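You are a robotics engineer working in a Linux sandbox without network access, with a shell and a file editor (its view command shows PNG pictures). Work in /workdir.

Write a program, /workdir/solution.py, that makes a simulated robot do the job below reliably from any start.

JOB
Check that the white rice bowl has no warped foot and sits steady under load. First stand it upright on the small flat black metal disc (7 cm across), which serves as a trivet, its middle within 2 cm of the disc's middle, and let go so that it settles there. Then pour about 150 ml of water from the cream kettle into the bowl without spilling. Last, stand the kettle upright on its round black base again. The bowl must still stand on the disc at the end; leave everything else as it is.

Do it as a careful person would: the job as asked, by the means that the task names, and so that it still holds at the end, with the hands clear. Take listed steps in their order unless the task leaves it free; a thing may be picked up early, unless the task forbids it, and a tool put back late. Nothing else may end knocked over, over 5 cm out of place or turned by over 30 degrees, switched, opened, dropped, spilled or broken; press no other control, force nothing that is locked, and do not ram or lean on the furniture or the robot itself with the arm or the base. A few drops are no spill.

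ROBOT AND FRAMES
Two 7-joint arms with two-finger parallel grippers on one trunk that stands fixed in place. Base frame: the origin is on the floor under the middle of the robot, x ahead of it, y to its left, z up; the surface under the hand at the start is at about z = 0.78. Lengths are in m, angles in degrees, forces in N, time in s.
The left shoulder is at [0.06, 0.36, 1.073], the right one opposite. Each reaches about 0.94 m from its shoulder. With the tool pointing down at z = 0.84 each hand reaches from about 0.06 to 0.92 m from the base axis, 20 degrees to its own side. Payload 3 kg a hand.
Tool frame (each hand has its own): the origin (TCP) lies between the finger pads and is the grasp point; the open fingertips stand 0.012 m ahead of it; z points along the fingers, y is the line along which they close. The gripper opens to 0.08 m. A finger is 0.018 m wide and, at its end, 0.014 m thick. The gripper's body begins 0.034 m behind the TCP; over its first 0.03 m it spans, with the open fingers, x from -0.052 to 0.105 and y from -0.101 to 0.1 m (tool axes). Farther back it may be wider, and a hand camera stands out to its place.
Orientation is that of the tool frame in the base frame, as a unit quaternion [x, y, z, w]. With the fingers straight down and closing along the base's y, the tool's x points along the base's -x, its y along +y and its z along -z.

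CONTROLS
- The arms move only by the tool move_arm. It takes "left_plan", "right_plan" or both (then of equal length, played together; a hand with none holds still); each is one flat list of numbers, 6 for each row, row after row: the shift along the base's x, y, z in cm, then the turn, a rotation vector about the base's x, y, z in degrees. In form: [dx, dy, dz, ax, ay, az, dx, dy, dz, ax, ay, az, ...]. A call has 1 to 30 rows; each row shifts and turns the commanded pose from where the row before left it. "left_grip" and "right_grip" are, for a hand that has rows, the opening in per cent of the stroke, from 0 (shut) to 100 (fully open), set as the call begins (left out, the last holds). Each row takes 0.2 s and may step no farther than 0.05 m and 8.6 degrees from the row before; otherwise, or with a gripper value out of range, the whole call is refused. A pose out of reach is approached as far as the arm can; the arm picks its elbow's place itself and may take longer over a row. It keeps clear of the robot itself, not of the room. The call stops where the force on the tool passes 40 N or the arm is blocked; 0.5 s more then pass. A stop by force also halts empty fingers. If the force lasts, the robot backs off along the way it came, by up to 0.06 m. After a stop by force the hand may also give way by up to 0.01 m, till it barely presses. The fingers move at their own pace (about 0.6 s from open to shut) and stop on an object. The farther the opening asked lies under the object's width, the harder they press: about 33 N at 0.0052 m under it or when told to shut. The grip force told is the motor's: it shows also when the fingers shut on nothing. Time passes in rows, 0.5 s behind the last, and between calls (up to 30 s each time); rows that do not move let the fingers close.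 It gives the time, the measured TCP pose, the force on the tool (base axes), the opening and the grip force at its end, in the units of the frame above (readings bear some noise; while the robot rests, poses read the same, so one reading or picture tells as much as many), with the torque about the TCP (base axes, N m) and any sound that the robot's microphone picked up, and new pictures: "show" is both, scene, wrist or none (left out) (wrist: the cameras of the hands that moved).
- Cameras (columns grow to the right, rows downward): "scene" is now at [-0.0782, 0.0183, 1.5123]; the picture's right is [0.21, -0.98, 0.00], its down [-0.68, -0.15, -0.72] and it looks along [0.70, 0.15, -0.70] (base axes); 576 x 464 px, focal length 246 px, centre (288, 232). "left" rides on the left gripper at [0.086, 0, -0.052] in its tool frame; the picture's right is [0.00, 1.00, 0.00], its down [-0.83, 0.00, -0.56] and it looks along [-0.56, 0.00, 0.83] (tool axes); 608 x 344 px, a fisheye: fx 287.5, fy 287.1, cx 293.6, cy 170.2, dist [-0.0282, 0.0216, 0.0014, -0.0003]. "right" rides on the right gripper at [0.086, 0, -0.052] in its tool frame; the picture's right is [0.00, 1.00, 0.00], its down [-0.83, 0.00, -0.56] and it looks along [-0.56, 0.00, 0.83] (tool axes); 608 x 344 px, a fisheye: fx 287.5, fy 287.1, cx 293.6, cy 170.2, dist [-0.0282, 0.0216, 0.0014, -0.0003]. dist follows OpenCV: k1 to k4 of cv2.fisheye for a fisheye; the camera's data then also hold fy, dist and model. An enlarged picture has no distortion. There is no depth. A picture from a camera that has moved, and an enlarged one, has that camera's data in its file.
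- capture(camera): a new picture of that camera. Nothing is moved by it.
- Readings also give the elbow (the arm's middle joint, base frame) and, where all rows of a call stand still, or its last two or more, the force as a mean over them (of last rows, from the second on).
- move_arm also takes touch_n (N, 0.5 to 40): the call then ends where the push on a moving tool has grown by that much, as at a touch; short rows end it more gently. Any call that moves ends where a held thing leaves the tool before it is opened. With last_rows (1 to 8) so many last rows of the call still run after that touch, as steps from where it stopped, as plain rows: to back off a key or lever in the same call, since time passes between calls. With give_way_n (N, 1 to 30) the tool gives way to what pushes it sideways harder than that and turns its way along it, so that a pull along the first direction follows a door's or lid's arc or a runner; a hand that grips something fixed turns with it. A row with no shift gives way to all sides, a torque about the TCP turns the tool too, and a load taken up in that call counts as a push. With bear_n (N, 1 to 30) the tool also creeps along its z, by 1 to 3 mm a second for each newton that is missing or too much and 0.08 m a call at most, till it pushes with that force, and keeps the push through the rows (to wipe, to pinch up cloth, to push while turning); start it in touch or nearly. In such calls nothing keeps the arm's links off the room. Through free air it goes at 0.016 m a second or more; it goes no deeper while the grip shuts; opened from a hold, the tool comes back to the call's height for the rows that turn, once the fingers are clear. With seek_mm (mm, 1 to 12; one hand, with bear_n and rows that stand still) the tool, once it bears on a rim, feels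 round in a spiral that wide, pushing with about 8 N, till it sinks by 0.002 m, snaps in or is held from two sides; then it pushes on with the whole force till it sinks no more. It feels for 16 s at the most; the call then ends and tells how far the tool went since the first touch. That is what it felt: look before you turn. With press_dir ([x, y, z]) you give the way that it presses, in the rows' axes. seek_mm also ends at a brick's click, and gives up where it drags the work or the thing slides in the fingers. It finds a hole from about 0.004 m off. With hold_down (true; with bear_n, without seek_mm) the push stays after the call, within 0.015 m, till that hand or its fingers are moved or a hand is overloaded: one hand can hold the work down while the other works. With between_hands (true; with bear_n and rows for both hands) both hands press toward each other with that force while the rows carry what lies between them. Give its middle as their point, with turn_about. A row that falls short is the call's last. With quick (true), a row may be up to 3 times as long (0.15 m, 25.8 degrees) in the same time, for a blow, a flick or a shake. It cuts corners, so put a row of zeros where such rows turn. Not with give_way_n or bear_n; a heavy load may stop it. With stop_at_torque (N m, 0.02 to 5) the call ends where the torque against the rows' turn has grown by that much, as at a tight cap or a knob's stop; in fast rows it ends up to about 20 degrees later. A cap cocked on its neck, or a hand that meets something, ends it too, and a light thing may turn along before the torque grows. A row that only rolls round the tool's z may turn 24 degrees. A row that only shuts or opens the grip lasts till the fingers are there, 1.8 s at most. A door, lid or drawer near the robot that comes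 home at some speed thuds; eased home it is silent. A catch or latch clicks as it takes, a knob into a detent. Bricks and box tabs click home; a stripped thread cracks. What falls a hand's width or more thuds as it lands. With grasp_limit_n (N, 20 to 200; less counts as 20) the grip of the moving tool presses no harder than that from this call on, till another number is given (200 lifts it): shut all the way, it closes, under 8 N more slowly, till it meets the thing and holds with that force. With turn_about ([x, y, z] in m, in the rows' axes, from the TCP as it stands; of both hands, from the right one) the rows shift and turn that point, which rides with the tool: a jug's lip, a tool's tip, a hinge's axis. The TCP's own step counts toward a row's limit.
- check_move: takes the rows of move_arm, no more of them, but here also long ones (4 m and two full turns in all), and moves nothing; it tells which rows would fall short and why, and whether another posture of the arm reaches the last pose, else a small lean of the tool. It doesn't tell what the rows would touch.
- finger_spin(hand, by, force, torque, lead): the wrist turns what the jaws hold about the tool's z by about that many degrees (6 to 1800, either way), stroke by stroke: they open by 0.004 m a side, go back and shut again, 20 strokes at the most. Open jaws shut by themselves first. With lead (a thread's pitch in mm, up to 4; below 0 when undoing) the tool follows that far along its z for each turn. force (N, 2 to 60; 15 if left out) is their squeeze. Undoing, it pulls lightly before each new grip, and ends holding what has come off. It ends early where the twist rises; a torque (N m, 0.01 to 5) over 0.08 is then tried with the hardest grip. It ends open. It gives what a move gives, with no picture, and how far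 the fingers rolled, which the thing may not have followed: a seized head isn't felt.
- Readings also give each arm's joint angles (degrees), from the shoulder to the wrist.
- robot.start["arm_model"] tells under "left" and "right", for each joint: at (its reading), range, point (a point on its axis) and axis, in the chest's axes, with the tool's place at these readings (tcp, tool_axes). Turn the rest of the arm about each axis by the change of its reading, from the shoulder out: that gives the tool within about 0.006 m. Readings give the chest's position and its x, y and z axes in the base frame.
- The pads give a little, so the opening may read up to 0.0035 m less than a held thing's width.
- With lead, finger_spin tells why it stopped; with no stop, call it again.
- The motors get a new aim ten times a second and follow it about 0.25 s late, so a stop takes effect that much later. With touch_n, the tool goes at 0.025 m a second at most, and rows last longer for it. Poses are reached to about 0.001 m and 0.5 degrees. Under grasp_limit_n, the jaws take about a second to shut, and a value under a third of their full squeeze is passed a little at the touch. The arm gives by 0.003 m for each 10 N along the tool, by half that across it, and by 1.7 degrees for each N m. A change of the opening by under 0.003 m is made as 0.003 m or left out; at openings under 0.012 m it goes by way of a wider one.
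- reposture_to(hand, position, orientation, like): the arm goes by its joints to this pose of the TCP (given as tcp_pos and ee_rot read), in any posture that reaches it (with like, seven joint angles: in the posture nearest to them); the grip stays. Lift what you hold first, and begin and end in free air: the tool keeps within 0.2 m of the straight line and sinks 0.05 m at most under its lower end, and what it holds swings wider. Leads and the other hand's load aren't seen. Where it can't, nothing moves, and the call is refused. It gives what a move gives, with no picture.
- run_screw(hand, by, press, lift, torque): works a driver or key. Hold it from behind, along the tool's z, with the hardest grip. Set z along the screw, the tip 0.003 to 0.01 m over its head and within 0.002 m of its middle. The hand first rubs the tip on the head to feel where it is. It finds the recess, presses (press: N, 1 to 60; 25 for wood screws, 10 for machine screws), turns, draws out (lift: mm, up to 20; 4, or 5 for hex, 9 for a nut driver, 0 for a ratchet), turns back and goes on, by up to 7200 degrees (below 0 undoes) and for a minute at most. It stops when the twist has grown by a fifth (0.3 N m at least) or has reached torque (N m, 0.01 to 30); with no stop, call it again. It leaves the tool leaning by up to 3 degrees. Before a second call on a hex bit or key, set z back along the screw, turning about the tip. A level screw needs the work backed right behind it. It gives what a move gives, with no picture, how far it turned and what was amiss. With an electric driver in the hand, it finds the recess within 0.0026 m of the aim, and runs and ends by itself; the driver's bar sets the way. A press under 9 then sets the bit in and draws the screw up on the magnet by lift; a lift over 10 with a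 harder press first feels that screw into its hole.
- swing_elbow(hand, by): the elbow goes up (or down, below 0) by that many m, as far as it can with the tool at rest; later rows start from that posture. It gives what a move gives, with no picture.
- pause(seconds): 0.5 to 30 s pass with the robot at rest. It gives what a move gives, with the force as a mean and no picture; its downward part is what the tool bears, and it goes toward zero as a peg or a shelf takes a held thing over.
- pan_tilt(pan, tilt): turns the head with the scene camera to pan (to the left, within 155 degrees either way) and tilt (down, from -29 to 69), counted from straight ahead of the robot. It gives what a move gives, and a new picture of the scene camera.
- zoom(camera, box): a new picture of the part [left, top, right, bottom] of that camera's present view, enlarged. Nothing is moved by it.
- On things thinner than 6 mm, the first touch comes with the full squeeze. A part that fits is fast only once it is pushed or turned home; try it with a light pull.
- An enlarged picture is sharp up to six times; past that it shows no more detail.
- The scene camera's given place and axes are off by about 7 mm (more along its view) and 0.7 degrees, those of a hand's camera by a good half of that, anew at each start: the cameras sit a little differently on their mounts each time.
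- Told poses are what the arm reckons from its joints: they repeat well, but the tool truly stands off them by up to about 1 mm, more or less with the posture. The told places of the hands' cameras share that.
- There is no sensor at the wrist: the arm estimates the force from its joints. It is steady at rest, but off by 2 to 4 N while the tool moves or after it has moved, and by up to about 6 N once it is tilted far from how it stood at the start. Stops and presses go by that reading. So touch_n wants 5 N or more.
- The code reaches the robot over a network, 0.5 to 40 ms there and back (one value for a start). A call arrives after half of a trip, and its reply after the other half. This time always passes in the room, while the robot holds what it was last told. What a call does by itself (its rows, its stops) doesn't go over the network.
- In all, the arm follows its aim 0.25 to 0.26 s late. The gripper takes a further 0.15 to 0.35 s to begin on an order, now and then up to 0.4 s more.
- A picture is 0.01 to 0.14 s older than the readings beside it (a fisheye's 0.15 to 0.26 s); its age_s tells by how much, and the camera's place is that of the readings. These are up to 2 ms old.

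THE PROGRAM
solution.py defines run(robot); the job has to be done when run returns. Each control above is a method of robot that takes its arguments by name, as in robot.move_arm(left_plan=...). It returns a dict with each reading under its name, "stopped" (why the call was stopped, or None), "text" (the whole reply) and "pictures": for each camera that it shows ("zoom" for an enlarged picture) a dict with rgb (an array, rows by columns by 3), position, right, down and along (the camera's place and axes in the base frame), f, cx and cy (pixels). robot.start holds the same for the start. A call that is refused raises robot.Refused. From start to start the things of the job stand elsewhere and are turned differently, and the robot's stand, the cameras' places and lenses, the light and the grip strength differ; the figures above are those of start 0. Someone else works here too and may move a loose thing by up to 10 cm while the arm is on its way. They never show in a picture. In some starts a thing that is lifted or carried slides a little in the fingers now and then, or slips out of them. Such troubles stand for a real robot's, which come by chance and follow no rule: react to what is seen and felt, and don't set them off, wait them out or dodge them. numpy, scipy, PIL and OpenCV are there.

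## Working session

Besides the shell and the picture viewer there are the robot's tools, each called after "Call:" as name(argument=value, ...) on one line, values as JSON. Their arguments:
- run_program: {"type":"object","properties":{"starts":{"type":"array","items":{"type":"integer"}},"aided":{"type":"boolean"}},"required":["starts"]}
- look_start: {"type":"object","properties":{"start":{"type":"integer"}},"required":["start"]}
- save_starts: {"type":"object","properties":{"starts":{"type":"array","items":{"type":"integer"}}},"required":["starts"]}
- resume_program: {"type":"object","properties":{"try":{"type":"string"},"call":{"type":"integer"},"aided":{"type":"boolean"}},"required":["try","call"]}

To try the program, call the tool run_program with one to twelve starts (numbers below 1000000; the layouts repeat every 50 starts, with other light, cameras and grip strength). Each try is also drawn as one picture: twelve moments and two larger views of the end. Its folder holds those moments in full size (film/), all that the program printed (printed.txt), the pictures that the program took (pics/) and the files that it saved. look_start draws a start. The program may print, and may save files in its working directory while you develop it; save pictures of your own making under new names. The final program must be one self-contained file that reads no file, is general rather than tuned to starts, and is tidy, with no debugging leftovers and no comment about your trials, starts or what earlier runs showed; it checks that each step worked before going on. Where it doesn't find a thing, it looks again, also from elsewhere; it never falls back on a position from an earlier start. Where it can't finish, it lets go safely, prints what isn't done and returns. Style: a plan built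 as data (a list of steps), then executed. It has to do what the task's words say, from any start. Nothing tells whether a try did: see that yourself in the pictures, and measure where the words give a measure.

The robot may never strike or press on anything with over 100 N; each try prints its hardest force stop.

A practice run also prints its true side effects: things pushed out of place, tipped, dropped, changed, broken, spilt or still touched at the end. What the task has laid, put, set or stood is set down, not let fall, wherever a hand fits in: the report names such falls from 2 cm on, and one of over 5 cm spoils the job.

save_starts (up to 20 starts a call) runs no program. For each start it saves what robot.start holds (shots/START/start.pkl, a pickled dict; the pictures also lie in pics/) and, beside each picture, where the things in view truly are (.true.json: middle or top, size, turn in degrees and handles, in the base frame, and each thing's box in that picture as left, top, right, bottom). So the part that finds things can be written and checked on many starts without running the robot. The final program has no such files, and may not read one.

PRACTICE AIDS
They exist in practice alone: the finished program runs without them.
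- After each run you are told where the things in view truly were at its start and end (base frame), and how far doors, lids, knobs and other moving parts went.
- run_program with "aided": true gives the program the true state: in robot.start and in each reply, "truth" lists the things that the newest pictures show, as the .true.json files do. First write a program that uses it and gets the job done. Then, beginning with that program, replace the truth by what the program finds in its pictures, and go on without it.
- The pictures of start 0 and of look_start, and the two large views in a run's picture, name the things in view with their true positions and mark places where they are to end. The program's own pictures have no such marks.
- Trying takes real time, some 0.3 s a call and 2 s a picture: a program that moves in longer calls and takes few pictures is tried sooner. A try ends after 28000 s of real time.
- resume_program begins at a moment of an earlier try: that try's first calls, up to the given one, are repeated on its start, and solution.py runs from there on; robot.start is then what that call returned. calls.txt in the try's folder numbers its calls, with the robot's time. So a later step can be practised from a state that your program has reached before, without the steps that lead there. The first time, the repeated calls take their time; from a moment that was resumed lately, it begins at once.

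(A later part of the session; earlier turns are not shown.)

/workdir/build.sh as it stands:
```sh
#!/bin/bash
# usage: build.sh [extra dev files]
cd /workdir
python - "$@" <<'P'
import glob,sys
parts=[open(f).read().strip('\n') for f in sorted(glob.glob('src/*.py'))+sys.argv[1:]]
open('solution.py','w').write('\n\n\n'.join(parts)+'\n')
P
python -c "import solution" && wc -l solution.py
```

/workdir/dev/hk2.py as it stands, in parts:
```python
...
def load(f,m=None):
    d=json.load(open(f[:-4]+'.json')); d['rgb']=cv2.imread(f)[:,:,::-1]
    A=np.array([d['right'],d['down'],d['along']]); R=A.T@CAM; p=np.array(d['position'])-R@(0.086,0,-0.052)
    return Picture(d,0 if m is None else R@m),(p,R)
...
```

View /workdir/runs/069_start518/film.png

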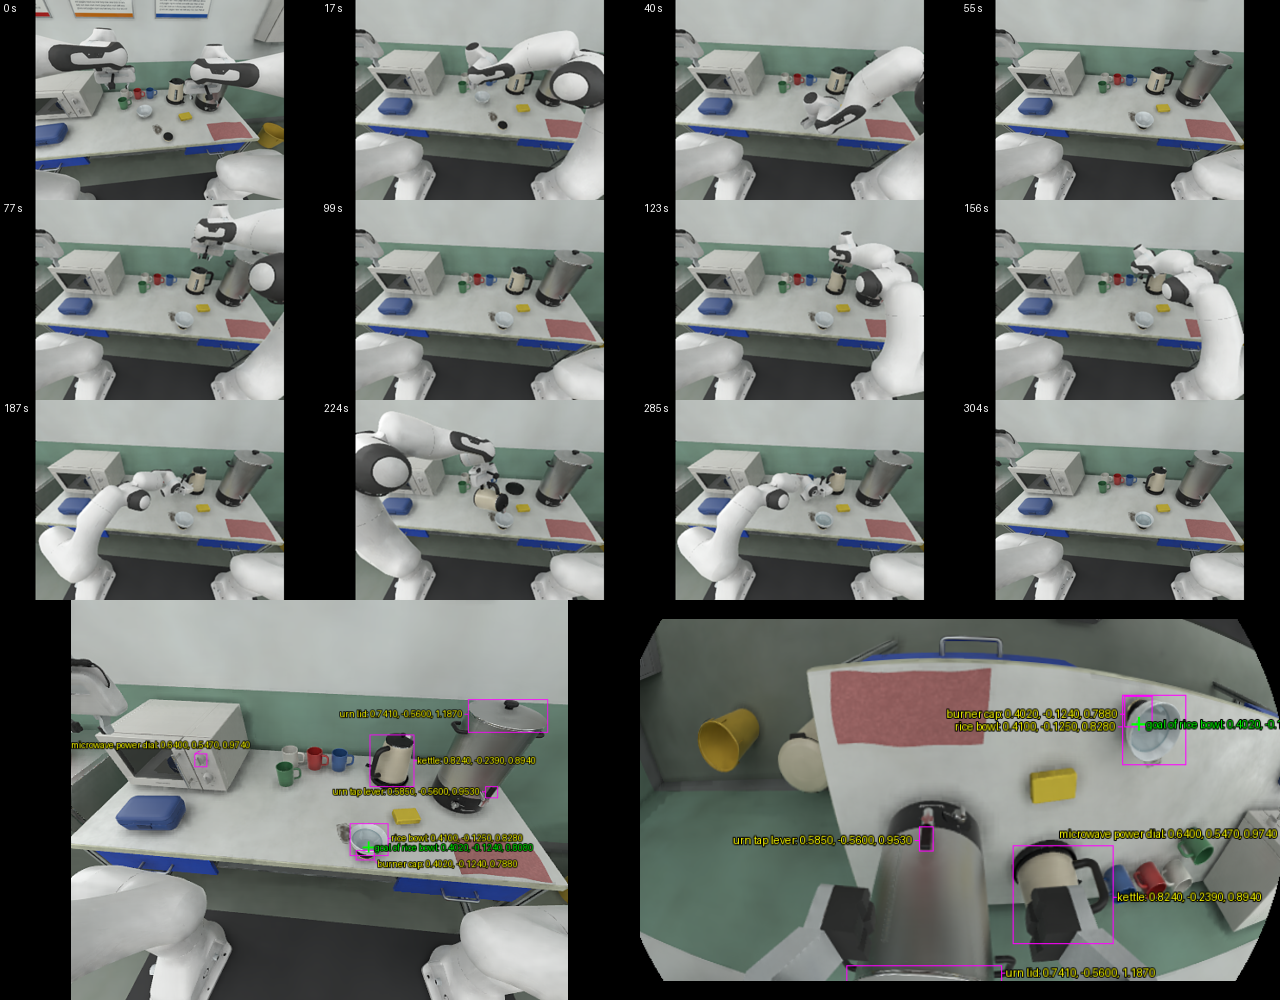

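```bash
cd /workdir && rm -rf src_v8 && cp -r src src_v8 && ./build.sh && md5sum solution.py && python dev/unused.py; grep -c "SPY\|pickle" solution.py
```

```text
1354 solution.py
d14d4a270345512d7b2d7d947fa519e8  solution.py
unused {'_', '__init__'}
undefined set()
always {'job'}
0
```

Call:
run_program(starts=[601,605,606,607,611,612,614,615,619,620,622,623])

```text
start 601: the program ran to its end; ended at 311 s after 179 calls; force stops 0; side effects: none; picture: runs/070_start601/film.png
truly, at the start (base frame, m): rice bowl middle [0.636, 0.241, 0.812], turned 76.0 degrees; burner cap middle [0.333, 0.413, 0.788], turned 39.0 degrees; kettle middle [0.79, -0.113, 0.894], turned -90.0 degrees; kettle lid middle [0.791, -0.085, 0.995], turned to -0.0 degrees (shut 0.0, open 82.0); microwave power dial middle [0.59, 0.547, 0.974], turned to 180.0 degrees (shut 0.0, open 180.0); microwave timer dial middle [0.59, 0.547, 0.877], turned to -0.0 degrees (shut 0.0, open 300.0); kettle switch middle [0.693, -0.137, 0.818], turned to -0.0 degrees (shut 0.0, open 14.0); kettle base middle [0.79, -0.082, 0.791], turned -90.0 degrees; mug middle [0.713, 0.402, 0.828], turned -80.0 degrees; sponge middle [0.53, -0.3, 0.795]; microwave door middle [0.618, 0.776, 0.921], turned to 0.0 degrees (shut 0.0, open 100.0); lunch box lid middle [0.427, 0.72, 0.847], turned to -0.0 degrees (shut 0.0, open 105.0); mug middle [0.851, 0.151, 0.828], turned -86.0 degrees
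truly, at the end (base frame, m): rice bowl middle [0.334, 0.415, 0.828], turned 98.0 degrees; burner cap middle [0.333, 0.413, 0.788], turned 39.0 degrees; kettle middle [0.759, -0.085, 0.894], turned -173.0 degrees; urn lid middle [0.691, -0.56, 1.187], turned -90.0 degrees; urn tap lever middle [0.535, -0.56, 0.953], turned to 0.0 degrees (shut 0.0, open 60.0); microwave power dial middle [0.59, 0.547, 0.974], turned to 180.0 degrees (shut 0.0, open 180.0)
truly, parts that move: kettle lid turns from 0 (shut) to 82 (open) degrees: -0 at the start, -0 to -0 on the way, -0 at the end; microwave power dial turns from 0 (shut) to 180 (open) degrees: 180 at the start, 180 to 180 on the way, 180 at the end; microwave timer dial turns from 0 (shut) to 300 (open) degrees: -0 at the start, -0 to -0 on the way, -0 at the end; kettle switch turns from 0 (shut) to 14 (open) degrees: -0 at the start, -0 to -0 on the way, 0 at the end; microwave door turns from 0 (shut) to 100 (open) degrees: 0 at the start, 0 to 0 on the way, 0 at the end; lunch box lid turns from 0 (shut) to 105 (open) degrees: -0 at the start, -0 to -0 on the way, -0 at the end; urn tap lever turns from 0 (shut) to 60 (open) degrees: 0 at the start, 0 to 0 on the way, 0 at the end; tea table left drawer slides from 0 (shut) to 320 (open) mm: -0 at the start, -0 to -0 on the way, -0 at the end
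Could not pick up the bowl: the bowl is not where it should be.
Done: the bowl stands on the disc with about 151 ml, the kettle on its base.

start 605: the program ran to its end; ended at 316 s after 191 calls; force stops 0; side effects: none; picture: runs/070_start605/film.png
truly, at the start (base frame, m): rice bowl middle [0.612, 0.222, 0.812], turned 79.0 degrees; burner cap middle [0.433, 0.04, 0.788], turned -162.0 degrees; kettle middle [0.84, -0.279, 0.894], turned -90.0 degrees; kettle lid middle [0.841, -0.251, 0.995], turned to -0.0 degrees (shut 0.0, open 82.0); sponge middle [0.58, -0.3, 0.795]; mug middle [0.763, 0.236, 0.828], turned -80.0 degrees; kettle switch middle [0.743, -0.303, 0.818], turned to -0.0 degrees (shut 0.0, open 14.0); urn tap lever middle [0.585, -0.56, 0.953], turned to 0.0 degrees (shut 0.0, open 60.0); microwave power dial middle [0.64, 0.547, 0.974], turned to 180.0 degrees (shut 0.0, open 180.0); urn lid middle [0.741, -0.56, 1.187], turned -90.0 degrees; urn heat dial middle [0.632, -0.5, 0.831], turned to 180.0 degrees (shut 180.0, open 0.0); kettle base middle [0.84, -0.248, 0.791], turned -90.0 degrees
truly, at the end (base frame, m): rice bowl middle [0.445, 0.042, 0.828], turned 36.0 degrees; burner cap middle [0.433, 0.04, 0.788], turned -162.0 degrees; kettle middle [0.824, -0.224, 0.894], turned 126.0 degrees; urn tap lever middle [0.585, -0.56, 0.953], turned to 0.0 degrees (shut 0.0, open 60.0); urn lid middle [0.741, -0.56, 1.187], turned -90.0 degrees; microwave power dial middle [0.64, 0.547, 0.974], turned to 180.0 degrees (shut 0.0, open 180.0)
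truly, parts that move: kettle lid turns from 0 (shut) to 82 (open) degrees: -0 at the start, -0 to 2.1 on the way, -0 at the end; kettle switch turns from 0 (shut) to 14 (open) degrees: -0 at the start, -0 to -0 on the way, 0 at the end; urn tap lever turns from 0 (shut) to 60 (open) degrees: 0 at the start, 0 to 0 on the way, 0 at the end; microwave power dial turns from 0 (shut) to 180 (open) degrees: 180 at the start, 180 to 180 on the way, 180 at the end; urn heat dial turns from 180 (shut) to 0 (open) degrees: 180 at the start, 180 to 180 on the way, 180 at the end; microwave timer dial turns from 0 (shut) to 300 (open) degrees: -0 at the start, -0 to -0 on the way, -0 at the end
Done: the bowl stands on the disc with about 159 ml, the kettle on its base.

start 606: the program ran to its end; ended at 320 s after 200 calls; force stops 0; side effects: none; picture: runs/070_start606/film.png
truly, at the start (base frame, m): rice bowl middle [0.541, 0.239, 0.812], turned 63.0 degrees; burner cap middle [0.371, 0.037, 0.788], turned 174.0 degrees; kettle middle [0.79, -0.23, 0.894], turned -90.0 degrees; kettle lid middle [0.791, -0.202, 0.995], turned to -0.0 degrees (shut 0.0, open 82.0); microwave power dial middle [0.59, 0.547, 0.974], turned to 180.0 degrees (shut 0.0, open 180.0); sponge middle [0.53, -0.3, 0.795]; kettle switch middle [0.693, -0.254, 0.818], turned to -0.0 degrees (shut 0.0, open 14.0); mug middle [0.713, 0.285, 0.828], turned -80.0 degrees; microwave timer dial middle [0.59, 0.547, 0.877], turned to -0.0 degrees (shut 0.0, open 300.0); urn tap lever middle [0.535, -0.56, 0.953], turned to 0.0 degrees (shut 0.0, open 60.0); urn lid middle [0.691, -0.56, 1.187], turned -90.0 degrees; urn heat dial middle [0.582, -0.5, 0.831], turned to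 180.0 degrees (shut 180.0, open 0.0); kettle base middle [0.79, -0.199, 0.791], turned -90.0 degrees; mug middle [0.849, 0.284, 0.828], turned -92.0 degrees; urn middle [0.665, -0.56, 0.975], turned -90.0 degrees; mug middle [0.846, 0.16, 0.828], turned -103.0 degrees
truly, at the end (base frame, m): rice bowl middle [0.369, 0.035, 0.828], turned 12.0 degrees; burner cap middle [0.371, 0.037, 0.788], turned 174.0 degrees; kettle middle [0.772, -0.175, 0.894], turned 127.0 degrees; urn lid middle [0.691, -0.56, 1.187], turned -90.0 degrees; urn tap lever middle [0.535, -0.56, 0.953], turned to 0.0 degrees (shut 0.0, open 60.0); microwave power dial middle [0.59, 0.547, 0.974], turned to 180.0 degrees (shut 0.0, open 180.0)
truly, parts that move: kettle lid turns from 0 (shut) to 82 (open) degrees: -0 at the start, -0 to 0.9 on the way, -0 at the end; microwave power dial turns from 0 (shut) to 180 (open) degrees: 180 at the start, 180 to 180 on the way, 180 at the end; kettle switch turns from 0 (shut) to 14 (open) degrees: -0 at the start, -0 to -0 on the way, 0 at the end; microwave timer dial turns from 0 (shut) to 300 (open) degrees: -0 at the start, -0 to -0 on the way, -0 at the end; urn tap lever turns from 0 (shut) to 60 (open) degrees: 0 at the start, 0 to 0 on the way, 0 at the end; urn heat dial turns from 180 (shut) to 0 (open) degrees: 180 at the start, 180 to 180 on the way, 180 at the end
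Done: the bowl stands on the disc with about 157 ml, the kettle on its base.

start 607: the program ran to its end; ended at 351 s after 205 calls; force stops 0; side effects: none; picture: runs/070_start607/film.png
truly, at the start (base frame, m): rice bowl middle [0.734, -0.045, 0.812], turned 4.0 degrees; burner cap middle [0.495, 0.332, 0.788], turned -13.0 degrees; kettle middle [0.84, -0.267, 0.894], turned -90.0 degrees; sponge middle [0.58, -0.3, 0.795]; kettle lid middle [0.841, -0.239, 0.995], turned to -0.0 degrees (shut 0.0, open 82.0); microwave power dial middle [0.64, 0.547, 0.974], turned to 180.0 degrees (shut 0.0, open 180.0); urn tap lever middle [0.585, -0.56, 0.953], turned to 0.0 degrees (shut 0.0, open 60.0); kettle switch middle [0.743, -0.291, 0.818], turned to -0.0 degrees (shut 0.0, open 14.0); mug middle [0.763, 0.248, 0.828], turned -80.0 degrees; urn heat dial middle [0.632, -0.5, 0.831], turned to 180.0 degrees (shut 180.0, open 0.0); microwave timer dial middle [0.64, 0.547, 0.877], turned to -0.0 degrees (shut 0.0, open 300.0)
truly, at the end (base frame, m): rice bowl middle [0.495, 0.329, 0.828], turned 42.0 degrees; burner cap middle [0.495, 0.332, 0.788], turned -13.0 degrees; kettle middle [0.824, -0.212, 0.894], turned 124.0 degrees; urn tap lever middle [0.585, -0.56, 0.953], turned to 0.0 degrees (shut 0.0, open 60.0); urn lid middle [0.741, -0.56, 1.187], turned -90.0 degrees; microwave power dial middle [0.64, 0.547, 0.974], turned to 180.0 degrees (shut 0.0, open 180.0)
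truly, parts that move: kettle lid turns from 0 (shut) to 82 (open) degrees: -0 at the start, -0 to 2.5 on the way, -0 at the end; microwave power dial turns from 0 (shut) to 180 (open) degrees: 180 at the start, 180 to 180 on the way, 180 at the end; urn tap lever turns from 0 (shut) to 60 (open) degrees: 0 at the start, 0 to 0 on the way, 0 at the end; kettle switch turns from 0 (shut) to 14 (open) degrees: -0 at the start, -0 to -0 on the way, 0 at the end; urn heat dial turns from 180 (shut) to 0 (open) degrees: 180 at the start, 180 to 180 on the way, 180 at the end; microwave timer dial turns from 0 (shut) to 300 (open) degrees: -0 at the start, -0 to -0 on the way, -0 at the end; lunch box lid turns from 0 (shut) to 105 (open) degrees: -0 at the start, -0 to -0 on the way, -0 at the end; tea table left drawer slides from 0 (shut) to 320 (open) mm: -0 at the start, -0 to -0 on the way, -0 at the end
Could not pick up the bowl: the bowl is not where it should be.
Done: the bowl stands on the disc with about 150 ml, the kettle on its base.

start 611: the program ran to its end; ended at 361 s after 260 calls; force stops 0; side effects: none; picture: runs/070_start611/film.png
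truly, at the start (base frame, m): rice bowl middle [0.664, 0.042, 0.812], turned 53.0 degrees; burner cap middle [0.342, 0.037, 0.788], turned 136.0 degrees; kettle middle [0.79, -0.193, 0.894], turned -90.0 degrees; urn tap lever middle [0.535, -0.51, 0.953], turned to 0.0 degrees (shut 0.0, open 60.0); sponge middle [0.53, -0.25, 0.795]; urn heat dial middle [0.582, -0.45, 0.831], turned to 180.0 degrees (shut 180.0, open 0.0); kettle lid middle [0.791, -0.165, 0.995], turned to -0.0 degrees (shut 0.0, open 82.0); mug middle [0.713, 0.322, 0.828], turned -80.0 degrees; kettle switch middle [0.693, -0.217, 0.818], turned to -0.0 degrees (shut 0.0, open 14.0); urn middle [0.665, -0.51, 0.975], turned -90.0 degrees; mug middle [0.846, 0.197, 0.828], turned -103.0 degrees; microwave power dial middle [0.59, 0.597, 0.974], turned to 180.0 degrees (shut 0.0, open 180.0); tea towel middle [0.371, -0.553, 0.781], its own corners [[0.291, -0.4, 0.782], [0.289, -0.696, 0.781], [0.442, -0.703, 0.781], [0.444, -0.407, 0.782]], 100% lying open; mug middle [0.849, 0.321, 0.828], turned -92.0 degrees; mug middle [0.851, 0.071, 0.828], turned -86.0 degrees
truly, at the end (base frame, m): rice bowl middle [0.351, 0.046, 0.828], turned 126.0 degrees; burner cap middle [0.342, 0.037, 0.788], turned 136.0 degrees; kettle middle [0.774, -0.137, 0.894], turned 126.0 degrees; urn lid middle [0.691, -0.51, 1.187], turned -90.0 degrees; urn tap lever middle [0.535, -0.51, 0.953], turned to 0.0 degrees (shut 0.0, open 60.0); microwave power dial middle [0.59, 0.597, 0.974], turned to 180.0 degrees (shut 0.0, open 180.0)
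truly, parts that move: urn tap lever turns from 0 (shut) to 60 (open) degrees: 0 at the start, 0 to 0 on the way, 0 at the end; urn heat dial turns from 180 (shut) to 0 (open) degrees: 180 at the start, 180 to 180 on the way, 180 at the end; kettle lid turns from 0 (shut) to 82 (open) degrees: -0 at the start, -0 to 2.4 on the way, -0 at the end; kettle switch turns from 0 (shut) to 14 (open) degrees: -0 at the start, -0 to -0 on the way, 0 at the end; microwave power dial turns from 0 (shut) to 180 (open) degrees: 180 at the start, 180 to 180 on the way, 180 at the end; microwave timer dial turns from 0 (shut) to 300 (open) degrees: -0 at the start, -0 to -0 on the way, -0 at the end
Done: the bowl stands on the disc with about 163 ml, the kettle on its base.

start 612: the program ran to its end; ended at 287 s after 169 calls; force stops 0; side effects: none; picture: runs/070_start612/film.png
truly, at the start (base frame, m): rice bowl middle [0.571, 0.076, 0.812], turned 3.0 degrees; burner cap middle [0.373, 0.214, 0.788], turned 106.0 degrees; kettle middle [0.79, -0.156, 0.894], turned -90.0 degrees; kettle lid middle [0.791, -0.128, 0.995], turned to -0.0 degrees (shut 0.0, open 82.0); microwave power dial middle [0.59, 0.497, 0.974], turned to 180.0 degrees (shut 0.0, open 180.0); kettle switch middle [0.693, -0.18, 0.818], turned to -0.0 degrees (shut 0.0, open 14.0); mug middle [0.713, 0.359, 0.828], turned -80.0 degrees; microwave timer dial middle [0.59, 0.497, 0.877], turned to -0.0 degrees (shut 0.0, open 300.0); sponge middle [0.53, -0.35, 0.795]; mug middle [0.846, 0.234, 0.828], turned -103.0 degrees; kettle base middle [0.79, -0.125, 0.791], turned -90.0 degrees; urn lid middle [0.691, -0.61, 1.187], turned -90.0 degrees; mug middle [0.851, 0.108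, 0.828], turned -86.0 degrees; mug middle [0.849, 0.358, 0.828], turned -92.0 degrees
truly, at the end (base frame, m): rice bowl middle [0.376, 0.214, 0.828], turned 5.0 degrees; burner cap middle [0.373, 0.214, 0.788], turned 106.0 degrees; kettle middle [0.774, -0.102, 0.894], turned 129.0 degrees; urn lid middle [0.691, -0.61, 1.187], turned -90.0 degrees; urn tap lever middle [0.535, -0.61, 0.953], turned to 0.0 degrees (shut 0.0, open 60.0); microwave power dial middle [0.59, 0.497, 0.974], turned to 180.0 degrees (shut 0.0, open 180.0)
truly, parts that move: kettle lid turns from 0 (shut) to 82 (open) degrees: -0 at the start, -0 to -0 on the way, -0 at the end; microwave power dial turns from 0 (shut) to 180 (open) degrees: 180 at the start, 180 to 180 on the way, 180 at the end; kettle switch turns from 0 (shut) to 14 (open) degrees: -0 at the start, -0 to -0 on the way, 0 at the end; microwave timer dial turns from 0 (shut) to 300 (open) degrees: -0 at the start, -0 to -0 on the way, -0 at the end; urn tap lever turns from 0 (shut) to 60 (open) degrees: 0 at the start, 0 to 0 on the way, 0 at the end; urn heat dial turns from 180 (shut) to 0 (open) degrees: 180 at the start, 180 to 180 on the way, 180 at the end; lunch box lid turns from 0 (shut) to 105 (open) degrees: -0 at the start, -0 to -0 on the way, -0 at the end; microwave door turns from 0 (shut) to 100 (open) degrees: 0 at the start, 0 to 0 on the way, 0 at the end
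Done: the bowl stands on the disc with about 153 ml, the kettle on its base.

start 614: the program ran to its end; ended at 335 s after 203 calls; force stops 0; side effects: none; picture: runs/070_start614/film.png
truly, at the start (base frame, m): rice bowl middle [0.566, 0.415, 0.812], turned 62.0 degrees; burner cap middle [0.337, 0.394, 0.788], turned 174.0 degrees; kettle middle [0.828, -0.123, 0.894], turned -90.0 degrees; microwave power dial middle [0.59, 0.597, 0.974], turned to 180.0 degrees (shut 0.0, open 180.0); sponge middle [0.53, -0.25, 0.795]; microwave timer dial middle [0.59, 0.597, 0.877], turned to -0.0 degrees (shut 0.0, open 300.0); kettle lid middle [0.829, -0.095, 0.995], turned to -0.0 degrees (shut 0.0, open 82.0); kettle switch middle [0.731, -0.147, 0.818], turned to -0.0 degrees (shut 0.0, open 14.0)
truly, at the end (base frame, m): rice bowl middle [0.338, 0.39, 0.828], turned -14.0 degrees; burner cap middle [0.337, 0.394, 0.788], turned 174.0 degrees; kettle middle [0.808, -0.068, 0.894], turned 132.0 degrees; urn lid middle [0.691, -0.51, 1.187], turned -90.0 degrees; urn tap lever middle [0.535, -0.51, 0.953], turned to 0.0 degrees (shut 0.0, open 60.0); microwave power dial middle [0.59, 0.597, 0.974], turned to 180.0 degrees (shut 0.0, open 180.0)
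truly, parts that move: microwave power dial turns from 0 (shut) to 180 (open) degrees: 180 at the start, 180 to 180 on the way, 180 at the end; microwave timer dial turns from 0 (shut) to 300 (open) degrees: -0 at the start, -0 to -0 on the way, -0 at the end; kettle lid turns from 0 (shut) to 82 (open) degrees: -0 at the start, -0 to -0 on the way, -0 at the end; kettle switch turns from 0 (shut) to 14 (open) degrees: -0 at the start, -0 to -0 on the way, 0 at the end; urn tap lever turns from 0 (shut) to 60 (open) degrees: 0 at the start, 0 to 0 on the way, 0 at the end; lunch box lid turns from 0 (shut) to 105 (open) degrees: -0 at the start, -0 to -0 on the way, -0 at the end; microwave door turns from 0 (shut) to 100 (open) degrees: 0 at the start, 0 to 0 on the way, 0 at the end; tea table left drawer slides from 0 (shut) to 320 (open) mm: -0 at the start, -0 to -0 on the way, -0 at the end
Could not stand the bowl on the disc: the bowl is not where it should be.
Done: the bowl stands on the disc with about 146 ml, the kettle on its base.

start 615: the program ran to its end; ended at 362 s after 257 calls; force stops 0; side effects: none; picture: runs/070_start615/film.png
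truly, at the start (base frame, m): rice bowl middle [0.415, 0.208, 0.812], turned -119.0 degrees; burner cap middle [0.42, 0.013, 0.788], turned 16.0 degrees; kettle middle [0.754, -0.223, 0.894], turned -90.0 degrees; kettle lid middle [0.755, -0.195, 0.995], turned to -0.0 degrees (shut 0.0, open 82.0); microwave power dial middle [0.59, 0.497, 0.974], turned to 180.0 degrees (shut 0.0, open 180.0); kettle switch middle [0.657, -0.247, 0.818], turned to -0.0 degrees (shut 0.0, open 14.0); mug middle [0.677, 0.292, 0.828], turned -80.0 degrees; microwave timer dial middle [0.59, 0.497, 0.877], turned to -0.0 degrees (shut 0.0, open 300.0); sponge middle [0.53, -0.35, 0.795]; kettle base middle [0.754, -0.192, 0.791], turned -90.0 degrees; mug middle [0.813, 0.291, 0.828], turned -92.0 degrees; mug middle [0.81, 0.167, 0.828], turned -103.0 degrees; mug middle [0.815, 0.041, 0.828], turned -86.0 degrees
truly, at the end (base frame, m): rice bowl middle [0.42, 0.009, 0.828], turned -141.0 degrees; burner cap middle [0.42, 0.013, 0.788], turned 15.0 degrees; kettle middle [0.739, -0.167, 0.894], turned 125.0 degrees; urn lid middle [0.691, -0.61, 1.187], turned -90.0 degrees; urn tap lever middle [0.535, -0.61, 0.953], turned to 0.0 degrees (shut 0.0, open 60.0); microwave power dial middle [0.59, 0.497, 0.974], turned to 180.0 degrees (shut 0.0, open 180.0)
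truly, parts that move: kettle lid turns from 0 (shut) to 82 (open) degrees: -0 at the start, -0 to -0 on the way, -0 at the end; microwave power dial turns from 0 (shut) to 180 (open) degrees: 180 at the start, 180 to 180 on the way, 180 at the end; kettle switch turns from 0 (shut) to 14 (open) degrees: -0 at the start, -0 to -0 on the way, 0 at the end; microwave timer dial turns from 0 (shut) to 300 (open) degrees: -0 at the start, -0 to -0 on the way, -0 at the end; urn tap lever turns from 0 (shut) to 60 (open) degrees: 0 at the start, 0 to 0 on the way, 0 at the end; lunch box lid turns from 0 (shut) to 105 (open) degrees: -0 at the start, -0 to -0 on the way, -0 at the end; tea table left drawer slides from 0 (shut) to 320 (open) mm: -0 at the start, -0 to -0 on the way, -0 at the end; urn heat dial turns from 180 (shut) to 0 (open) degrees: 180 at the start, 180 to 180 on the way, 180 at the end
Could not pick up the bowl: the bowl is not where it should be.
Done: the bowl stands on the disc with about 150 ml, the kettle on its base.

start 619: the program ran to its end; ended at 337 s after 180 calls; force stops 1, the hardest at 40 N; side effects: none; picture: runs/070_start619/film.png
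truly, at the start (base frame, m): rice bowl middle [0.526, 0.304, 0.812], turned -21.0 degrees; burner cap middle [0.436, 0.454, 0.788], turned -54.0 degrees; kettle middle [0.79, -0.066, 0.894], turned -90.0 degrees; microwave power dial middle [0.59, 0.597, 0.974], turned to 180.0 degrees (shut 0.0, open 180.0); kettle lid middle [0.791, -0.038, 0.995], turned to -0.0 degrees (shut 0.0, open 82.0); microwave timer dial middle [0.59, 0.597, 0.877], turned to -0.0 degrees (shut 0.0, open 300.0); kettle switch middle [0.693, -0.09, 0.818], turned to -0.0 degrees (shut 0.0, open 14.0); mug middle [0.713, 0.449, 0.828], turned -80.0 degrees; sponge middle [0.53, -0.25, 0.795]; kettle base middle [0.79, -0.035, 0.791], turned -90.0 degrees; mug middle [0.849, 0.448, 0.828], turned -92.0 degrees; urn lid middle [0.691, -0.51, 1.187], turned -90.0 degrees
truly, at the end (base frame, m): rice bowl middle [0.438, 0.456, 0.828], turned 23.0 degrees; burner cap middle [0.436, 0.454, 0.788], turned -54.0 degrees; kettle middle [0.76, -0.037, 0.894], turned -174.0 degrees; urn lid middle [0.691, -0.51, 1.187], turned -90.0 degrees; urn tap lever middle [0.535, -0.51, 0.953], turned to 0.0 degrees (shut 0.0, open 60.0); microwave power dial middle [0.59, 0.597, 0.974], turned to 180.0 degrees (shut 0.0, open 180.0)
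truly, parts that move: microwave power dial turns from 0 (shut) to 180 (open) degrees: 180 at the start, 180 to 180 on the way, 180 at the end; kettle lid turns from 0 (shut) to 82 (open) degrees: -0 at the start, -0 to -0 on the way, -0 at the end; microwave timer dial turns from 0 (shut) to 300 (open) degrees: -0 at the start, -0 to -0 on the way, -0 at the end; kettle switch turns from 0 (shut) to 14 (open) degrees: -0 at the start, -0 to -0 on the way, 0 at the end; urn tap lever turns from 0 (shut) to 60 (open) degrees: 0 at the start, 0 to 0 on the way, 0 at the end; lunch box lid turns from 0 (shut) to 105 (open) degrees: -0 at the start, -0 to -0 on the way, -0 at the end; tea table left drawer slides from 0 (shut) to 320 (open) mm: -0 at the start, -0 to -0 on the way, -0 at the end; urn heat dial turns from 180 (shut) to 0 (open) degrees: 180 at the start, 180 to 180 on the way, 180 at the end
Could not lift the kettle: the left arm stopped: stopped in row 2 (left hand): the force on the tool passed its limit at 40 N (the readings are from after the stop); the commanded pose is now the measured one.
Done: the bowl stands on the disc with about 148 ml, the kettle on its base.

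start 620: the program ran to its end; ended at 331 s after 218 calls; force stops 0; side effects: none; picture: runs/070_start620/film.png
truly, at the start (base frame, m): rice bowl middle [0.718, 0.13, 0.812], turned 170.0 degrees; burner cap middle [0.464, 0.32, 0.788], turned -61.0 degrees; kettle middle [0.827, -0.173, 0.894], turned -90.0 degrees; kettle lid middle [0.828, -0.145, 0.995], turned to -0.0 degrees (shut 0.0, open 82.0); kettle switch middle [0.73, -0.197, 0.818], turned to -0.0 degrees (shut 0.0, open 14.0); microwave power dial middle [0.59, 0.547, 0.974], turned to 180.0 degrees (shut 0.0, open 180.0); sponge middle [0.53, -0.3, 0.795]; microwave timer dial middle [0.59, 0.547, 0.877], turned to -0.0 degrees (shut 0.0, open 300.0); mug middle [0.75, 0.342, 0.828], turned -80.0 degrees; kettle base middle [0.827, -0.142, 0.791], turned -90.0 degrees; urn lid middle [0.691, -0.56, 1.187], turned -90.0 degrees; urn heat dial middle [0.582, -0.5, 0.831], turned to 180.0 degrees (shut 180.0, open 0.0); urn tap lever middle [0.535, -0.56, 0.953], turned to 0.0 degrees (shut 0.0, open 60.0); urn middle [0.665, -0.56, 0.975], turned -90.0 degrees; mug middle [0.886, 0.341, 0.828], turned -92.0 degrees; mug middle [0.883, 0.217, 0.828], turned -103.0 degrees
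truly, at the end (base frame, m): rice bowl middle [0.468, 0.324, 0.828], turned -153.0 degrees; burner cap middle [0.464, 0.32, 0.788], turned -61.0 degrees; kettle middle [0.798, -0.139, 0.894], turned 175.0 degrees; urn lid middle [0.691, -0.56, 1.187], turned -90.0 degrees; urn tap lever middle [0.535, -0.56, 0.953], turned to 0.0 degrees (shut 0.0, open 60.0); microwave power dial middle [0.59, 0.547, 0.974], turned to 180.0 degrees (shut 0.0, open 180.0)
truly, parts that move: kettle lid turns from 0 (shut) to 82 (open) degrees: -0 at the start, -0 to -0 on the way, -0 at the end; kettle switch turns from 0 (shut) to 14 (open) degrees: -0 at the start, -0 to -0 on the way, 0 at the end; microwave power dial turns from 0 (shut) to 180 (open) degrees: 180 at the start, 180 to 180 on the way, 180 at the end; microwave timer dial turns from 0 (shut) to 300 (open) degrees: -0 at the start, -0 to -0 on the way, -0 at the end; urn heat dial turns from 180 (shut) to 0 (open) degrees: 180 at the start, 180 to 180 on the way, 180 at the end; urn tap lever turns from 0 (shut) to 60 (open) degrees: 0 at the start, 0 to 0 on the way, 0 at the end
Done: the bowl stands on the disc with about 172 ml, the kettle on its base.

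start 622: the program ran to its end; ended at 330 s after 188 calls; force stops 0; side effects: none; picture: runs/070_start622/film.png
truly, at the start (base frame, m): rice bowl middle [0.721, 0.114, 0.812], turned 138.0 degrees; burner cap middle [0.414, 0.291, 0.788], turned 82.0 degrees; kettle middle [0.856, -0.173, 0.894], turned -90.0 degrees; microwave power dial middle [0.59, 0.547, 0.974], turned to 180.0 degrees (shut 0.0, open 180.0); kettle lid middle [0.857, -0.145, 0.995], turned to -0.0 degrees (shut 0.0, open 82.0); urn lid middle [0.691, -0.56, 1.187], turned -90.0 degrees; microwave timer dial middle [0.59, 0.547, 0.877], turned to -0.0 degrees (shut 0.0, open 300.0); kettle switch middle [0.759, -0.197, 0.818], turned to -0.0 degrees (shut 0.0, open 14.0); mug middle [0.779, 0.342, 0.828], turned -80.0 degrees; sponge middle [0.53, -0.3, 0.795]; urn tap lever middle [0.535, -0.56, 0.953], turned to 0.0 degrees (shut 0.0, open 60.0); kettle base middle [0.856, -0.142, 0.791], turned -90.0 degrees
truly, at the end (base frame, m): rice bowl middle [0.417, 0.29, 0.828], turned -179.0 degrees; burner cap middle [0.414, 0.291, 0.788], turned 82.0 degrees; kettle middle [0.838, -0.118, 0.894], turned 129.0 degrees; urn lid middle [0.691, -0.56, 1.187], turned -90.0 degrees; urn tap lever middle [0.535, -0.56, 0.953], turned to 0.0 degrees (shut 0.0, open 60.0); microwave power dial middle [0.59, 0.547, 0.974], turned to 180.0 degrees (shut 0.0, open 180.0)
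truly, parts that move: microwave power dial turns from 0 (shut) to 180 (open) degrees: 180 at the start, 180 to 180 on the way, 180 at the end; kettle lid turns from 0 (shut) to 82 (open) degrees: -0 at the start, -0 to -0 on the way, -0 at the end; microwave timer dial turns from 0 (shut) to 300 (open) degrees: -0 at the start, -0 to -0 on the way, -0 at the end; kettle switch turns from 0 (shut) to 14 (open) degrees: -0 at the start, -0 to -0 on the way, 0 at the end; urn tap lever turns from 0 (shut) to 60 (open) degrees: 0 at the start, 0 to 0 on the way, 0 at the end; urn heat dial turns from 180 (shut) to 0 (open) degrees: 180 at the start, 180 to 180 on the way, 180 at the end; lunch box lid turns from 0 (shut) to 105 (open) degrees: -0 at the start, -0 to -0 on the way, -0 at the end; microwave door turns from 0 (shut) to 100 (open) degrees: 0 at the start, 0 to 0 on the way, 0 at the end
Could not pick up the bowl: the bowl is not where it should be.
Done: the bowl stands on the disc with about 153 ml, the kettle on its base.

start 623: the program ran to its end; ended at 287 s after 163 calls; force stops 0; side effects: none; picture: runs/070_start623/film.png
truly, at the start (base frame, m): rice bowl middle [0.62, 0.072, 0.812], turned -160.0 degrees; burner cap middle [0.317, 0.223, 0.788], turned -146.0 degrees; kettle middle [0.79, -0.161, 0.894], turned -90.0 degrees; microwave power dial middle [0.59, 0.497, 0.974], turned to 180.0 degrees (shut 0.0, open 180.0); kettle lid middle [0.791, -0.133, 0.995], turned to -0.0 degrees (shut 0.0, open 82.0); microwave timer dial middle [0.59, 0.497, 0.877], turned to -0.0 degrees (shut 0.0, open 300.0); mug middle [0.713, 0.354, 0.828], turned -80.0 degrees; kettle switch middle [0.693, -0.185, 0.818],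 turned to -0.0 degrees (shut 0.0, open 14.0); sponge middle [0.53, -0.35, 0.795]
truly, at the end (base frame, m): rice bowl middle [0.323, 0.228, 0.828], turned -124.0 degrees; burner cap middle [0.317, 0.223, 0.788], turned -146.0 degrees; kettle middle [0.76, -0.132, 0.894], turned -179.0 degrees; urn lid middle [0.691, -0.61, 1.187], turned -90.0 degrees; urn tap lever middle [0.535, -0.61, 0.953], turned to 0.0 degrees (shut 0.0, open 60.0); microwave power dial middle [0.59, 0.497, 0.974], turned to 180.0 degrees (shut 0.0, open 180.0)
truly, parts that move: microwave power dial turns from 0 (shut) to 180 (open) degrees: 180 at the start, 180 to 180 on the way, 180 at the end; kettle lid turns from 0 (shut) to 82 (open) degrees: -0 at the start, -0 to -0 on the way, -0 at the end; microwave timer dial turns from 0 (shut) to 300 (open) degrees: -0 at the start, -0 to -0 on the way, -0 at the end; kettle switch turns from 0 (shut) to 14 (open) degrees: -0 at the start, -0 to -0 on the way, 0 at the end; urn tap lever turns from 0 (shut) to 60 (open) degrees: 0 at the start, 0 to 0 on the way, 0 at the end; urn heat dial turns from 180 (shut) to 0 (open) degrees: 180 at the start, 180 to 180 on the way, 180 at the end
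Done: the bowl stands on the disc with about 155 ml, the kettle on its base.
```

```bash
cd /workdir && cat runs/070_start619/calls.txt | tr '\n' ';' | cut -c1-3500; echo; ls runs/070_start619/pics | grep png | tr '\n' ' '
```

```text
1 2.5 s move_arm;2 6.9 s move_arm;3 8.0 s pan_tilt;4 8.1 s zoom;5 8.3 s zoom;6 8.5 s zoom;7 11.1 s check_move;8 11.5 s check_move;9 12.3 s check_move;10 13.1 s check_move;11 16.5 s move_arm;12 17.8 s move_arm;13 18.7 s move_arm;14 20.0 s move_arm;15 21.0 s move_arm;16 23.7 s move_arm;17 26.4 s move_arm;18 27.8 s move_arm;19 28.7 s move_arm;20 29.9 s move_arm;21 31.5 s move_arm;22 32.4 s move_arm;23 33.6 s move_arm;24 35.2 s move_arm;25 36.1 s move_arm;26 38.1 s move_arm;27 39.1 s move_arm;28 40.3 s move_arm;29 42.7 s move_arm;30 45.4 s move_arm;31 46.8 s move_arm;32 47.9 s move_arm;33 48.8 s move_arm;34 52.7 s move_arm;35 52.8 s zoom;36 54.2 s pan_tilt;37 54.3 s zoom;38 54.9 s zoom;39 64.6 s check_move;40 73.0 s check_move;41 73.9 s check_move;42 74.5 s check_move;43 75.2 s check_move;44 75.7 s check_move;45 80.1 s move_arm;46 81.0 s move_arm;47 83.9 s move_arm;48 84.8 s move_arm;49 87.6 s move_arm;50 90.3 s move_arm;51 95.7 s move_arm;52 98.8 s move_arm;53 101.2 s move_arm;54 102.1 s move_arm;55 106.8 s move_arm;56 108.5 s reposture_to;57 108.9 s check_move;58 109.5 s check_move;59 110.0 s check_move;60 110.5 s check_move;61 115.1 s move_arm;62 116.0 s move_arm;63 118.2 s move_arm;64 119.2 s move_arm;65 121.9 s move_arm;66 124.9 s move_arm;67 126.0 s move_arm;68 129.2 s move_arm;69 131.3 s move_arm;70 132.2 s move_arm;71 137.3 s move_arm;72 138.3 s pan_tilt;73 138.4 s zoom;74 138.9 s zoom;75 145.7 s check_move;76 145.8 s zoom;77 146.2 s zoom;78 150.9 s move_arm;79 154.2 s move_arm;80 155.1 s move_arm;81 157.1 s move_arm;82 157.1 s check_move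;83 158.1 s move_arm;84 161.9 s move_arm;85 165.6 s move_arm;86 168.1 s move_arm;87 174.6 s move_arm;88 177.4 s move_arm;89 178.4 s pan_tilt;90 178.5 s zoom;91 178.9 s zoom;92 187.9 s check_move;93 196.1 s check_move;94 197.1 s pan_tilt;95 197.2 s zoom;96 197.8 s zoom;97 204.4 s check_move;98 204.5 s zoom;99 204.9 s zoom;100 208.3 s move_arm;101 212.6 s move_arm;102 213.6 s move_arm;103 215.6 s move_arm;104 215.6 s check_move;105 216.6 s move_arm;106 220.4 s move_arm;107 225.5 s move_arm;108 227.8 s move_arm;109 231.9 s move_arm;110 232.9 s move_arm;111 236.6 s move_arm;112 243.3 s move_arm;113 244.2 s move_arm;114 250.0 s move_arm;115 252.8 s move_arm;116 253.1 s zoom;117 254.4 s move_arm;118 254.7 s zoom;119 256.0 s move_arm;120 256.3 s zoom;121 257.5 s move_arm;122 257.9 s zoom;123 259.2 s move_arm;124 259.5 s zoom;125 260.8 s move_arm;126 261.2 s zoom;127 262.4 s move_arm;128 262.7 s zoom;129 263.9 s move_arm;130 264.2 s zoom;131 265.4 s move_arm;132 265.8 s zoom;133 267.1 s move_arm;134 267.4 s zoom;135 268.6 s move_arm;136 269.0 s zoom;137 270.2 s move_arm;138 270.5 s zoom;139 271.7 s move_arm;140 272.1 s zoom;141 273.1 s move_arm;142 273.4 s zoom;143 274.5 s pause;144 274.5 s zoom;145 275.8 s move_arm;146 276.1 s zoom;147 277.2 s pause;148 277.2 s zoom;149 278.0 s move_arm;150 278.3 s zoom;151 279.4 s pause;152 279.5 s zoom;153 280.3 s move_arm;154 280.6 s zoom;155 281.7 s pause;156 281.8 s zoom;157 282.9 s pause;158 282.9 s zoom;159 284.0 s pause;160 284.1 s zoom;161 285.6 s move_arm;162 290.2 s pause;163 291.1 s move_arm;164 291.5 s zoom;165 297.7 s move_arm;166 297.7 s zoom;167 304.9 s move_arm;168 306.6 s move_arm;169 311.3 s move_arm;170 312.3 s move_arm;171 317.4 s move_arm;172 318.5 s move_arm;173 323.1 s move_arm;174 325.1 s move_arm;175 326.0 s move_arm;176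 332.9 s move_arm;177 335.2 s move_arm;178 336.3 s pan_tilt;179 336.3 s zoom;180 336.8 s zoom;

000_left.png 000_right.png 000_scene.png 004_scene.png 005_zoom.png 006_zoom.png 007_zoom.png 015_left.png 018_left.png 023_left.png 027_left.png 030_left.png 033_left.png 040_left.png 043_zoom.png 044_scene.png 045_zoom.png 046_zoom.png 057_right.png 059_right.png 068_right.png 078_right.png 080_right.png 088_right.png 091_scene.png 092_zoom.png 093_zoom.png 096_zoom.png 097_zoom.png 101_left.png 104_left.png 112_scene.png 113_zoom.png 114_zoom.png 118_scene.png 119_zoom.png 120_zoom.png 122_zoom.png 123_zoom.png 127_left.png 130_left.png 136_left.png 140_left.png 141_left.png 143_left.png 144_zoom.png 145_left.png 146_zoom.png 147_left.png 148_zoom.png 149_left.png 150_zoom.png 151_left.png 152_zoom.png 153_left.png 154_zoom.png 155_left.png 156_zoom.png 157_left.png 159_zoom.png 160_left.png 161_zoom.png 162_left.png 163_zoom.png 164_left.png 165_zoom.png 166_left.png 167_zoom.png 168_left.png 169_zoom.png 170_left.png 171_zoom.png 173_zoom.png 174_left.png 175_zoom.png 177_zoom.png 178_left.png 180_zoom.png 182_zoom.png 183_left.png 184_zoom.png 186_zoom.png 188_zoom.png 190_zoom.png 193_left.png 194_zoom.png 197_zoom.png 199_left.png 201_left.png 207_left.png 211_scene.png 212_zoom.png 213_zoom.png 
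```

View /workdir/runs/070_start619/film.png

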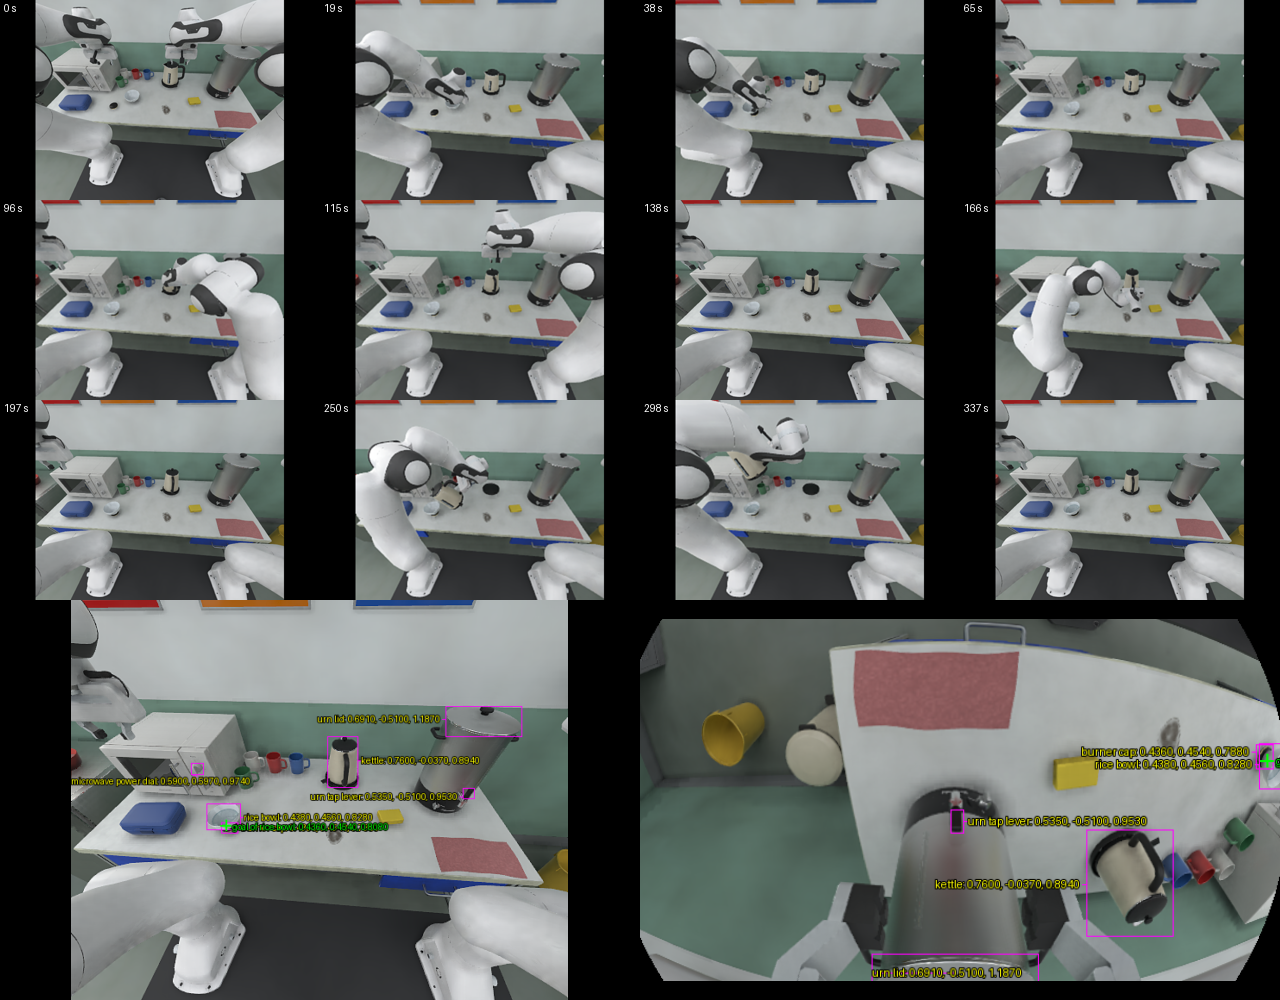

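```bash
cd /workdir && ls runs/070_start619/film && python - <<'EOF'
import cv2,glob,numpy as np,json
D='runs/070_start619/'
f=sorted(glob.glob(D+'film/*'))
im=cv2.imread(f[7]); print(im.shape)
a=cv2.resize(im[100:330,120:420],None,fx=3,fy=3,interpolation=cv2.INTER_CUBIC)
b=np.vstack([cv2.imread(D+'pics/104_left.png'),cv2.imread(D+'pics/130_left.png')])
M=np.zeros((700,900+608,3),np.uint8); M[:a.shape[0],:900]=a; M[:688,900:]=b
cv2.imwrite('/tmp/m.png',M)
for n in('104','130'): d=json.load(open(D+f'pics/{n}_left.json')); print(d['position'],d['along'])
EOF
```

```text
00_0s.png
01_19s.png
02_38s.png
03_65s.png
04_96s.png
05_115s.png
06_138s.png
07_166s.png
08_197s.png
09_250s.png
10_298s.png
11_337s.png
(400, 640, 3)
[0.5626, -0.0556, 0.9873] [0.8231, 0.0847, -0.5614]
[0.5662, -0.051, 0.9874] [0.8231, 0.0665, -0.564]
```

View /tmp/m.png

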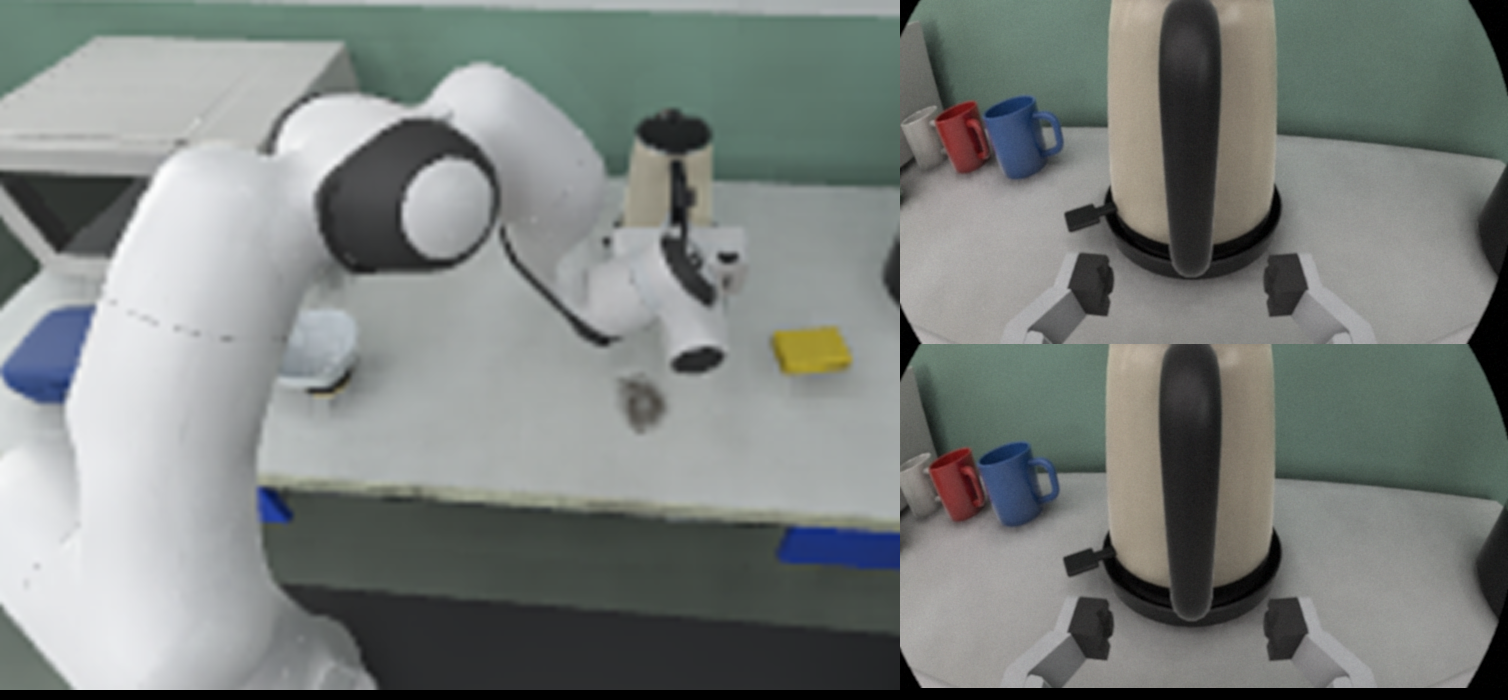

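```bash
cd /workdir && cat > dev/x20.py <<'EOF'
def run(robot):
    def show(tag,r):
        print(tag,r['t'],'tcp',r['left_tcp_pos'],'rot',r['left_ee_rot'],'F',r['left_ft_force'],'T',r['left_wrist_torque'],'open',r['left_opening'],r['left_gripper_force'],r.get('stopped'),r['left_joint angles'],r.get('sound'))
        for t in r.get('truth') or []:
            if t['name'] in('kettle','kettle base'): print('   ',t['name'],t['centre'],t['yaw'],t['tilt'],t.get('handles'))
    show('start',robot.start)
    r=robot.move_arm(left_plan=[0]*54,left_grip=0,grasp_limit_n=20,give_way_n=6,show='both'); show('grip',r); print(r['text'][:900])
    r=robot.move_arm(left_plan=[0]*12,show='both'); show('after',r)
EOF
./build.sh dev/x20.py
```

```text
1364 solution.py
```

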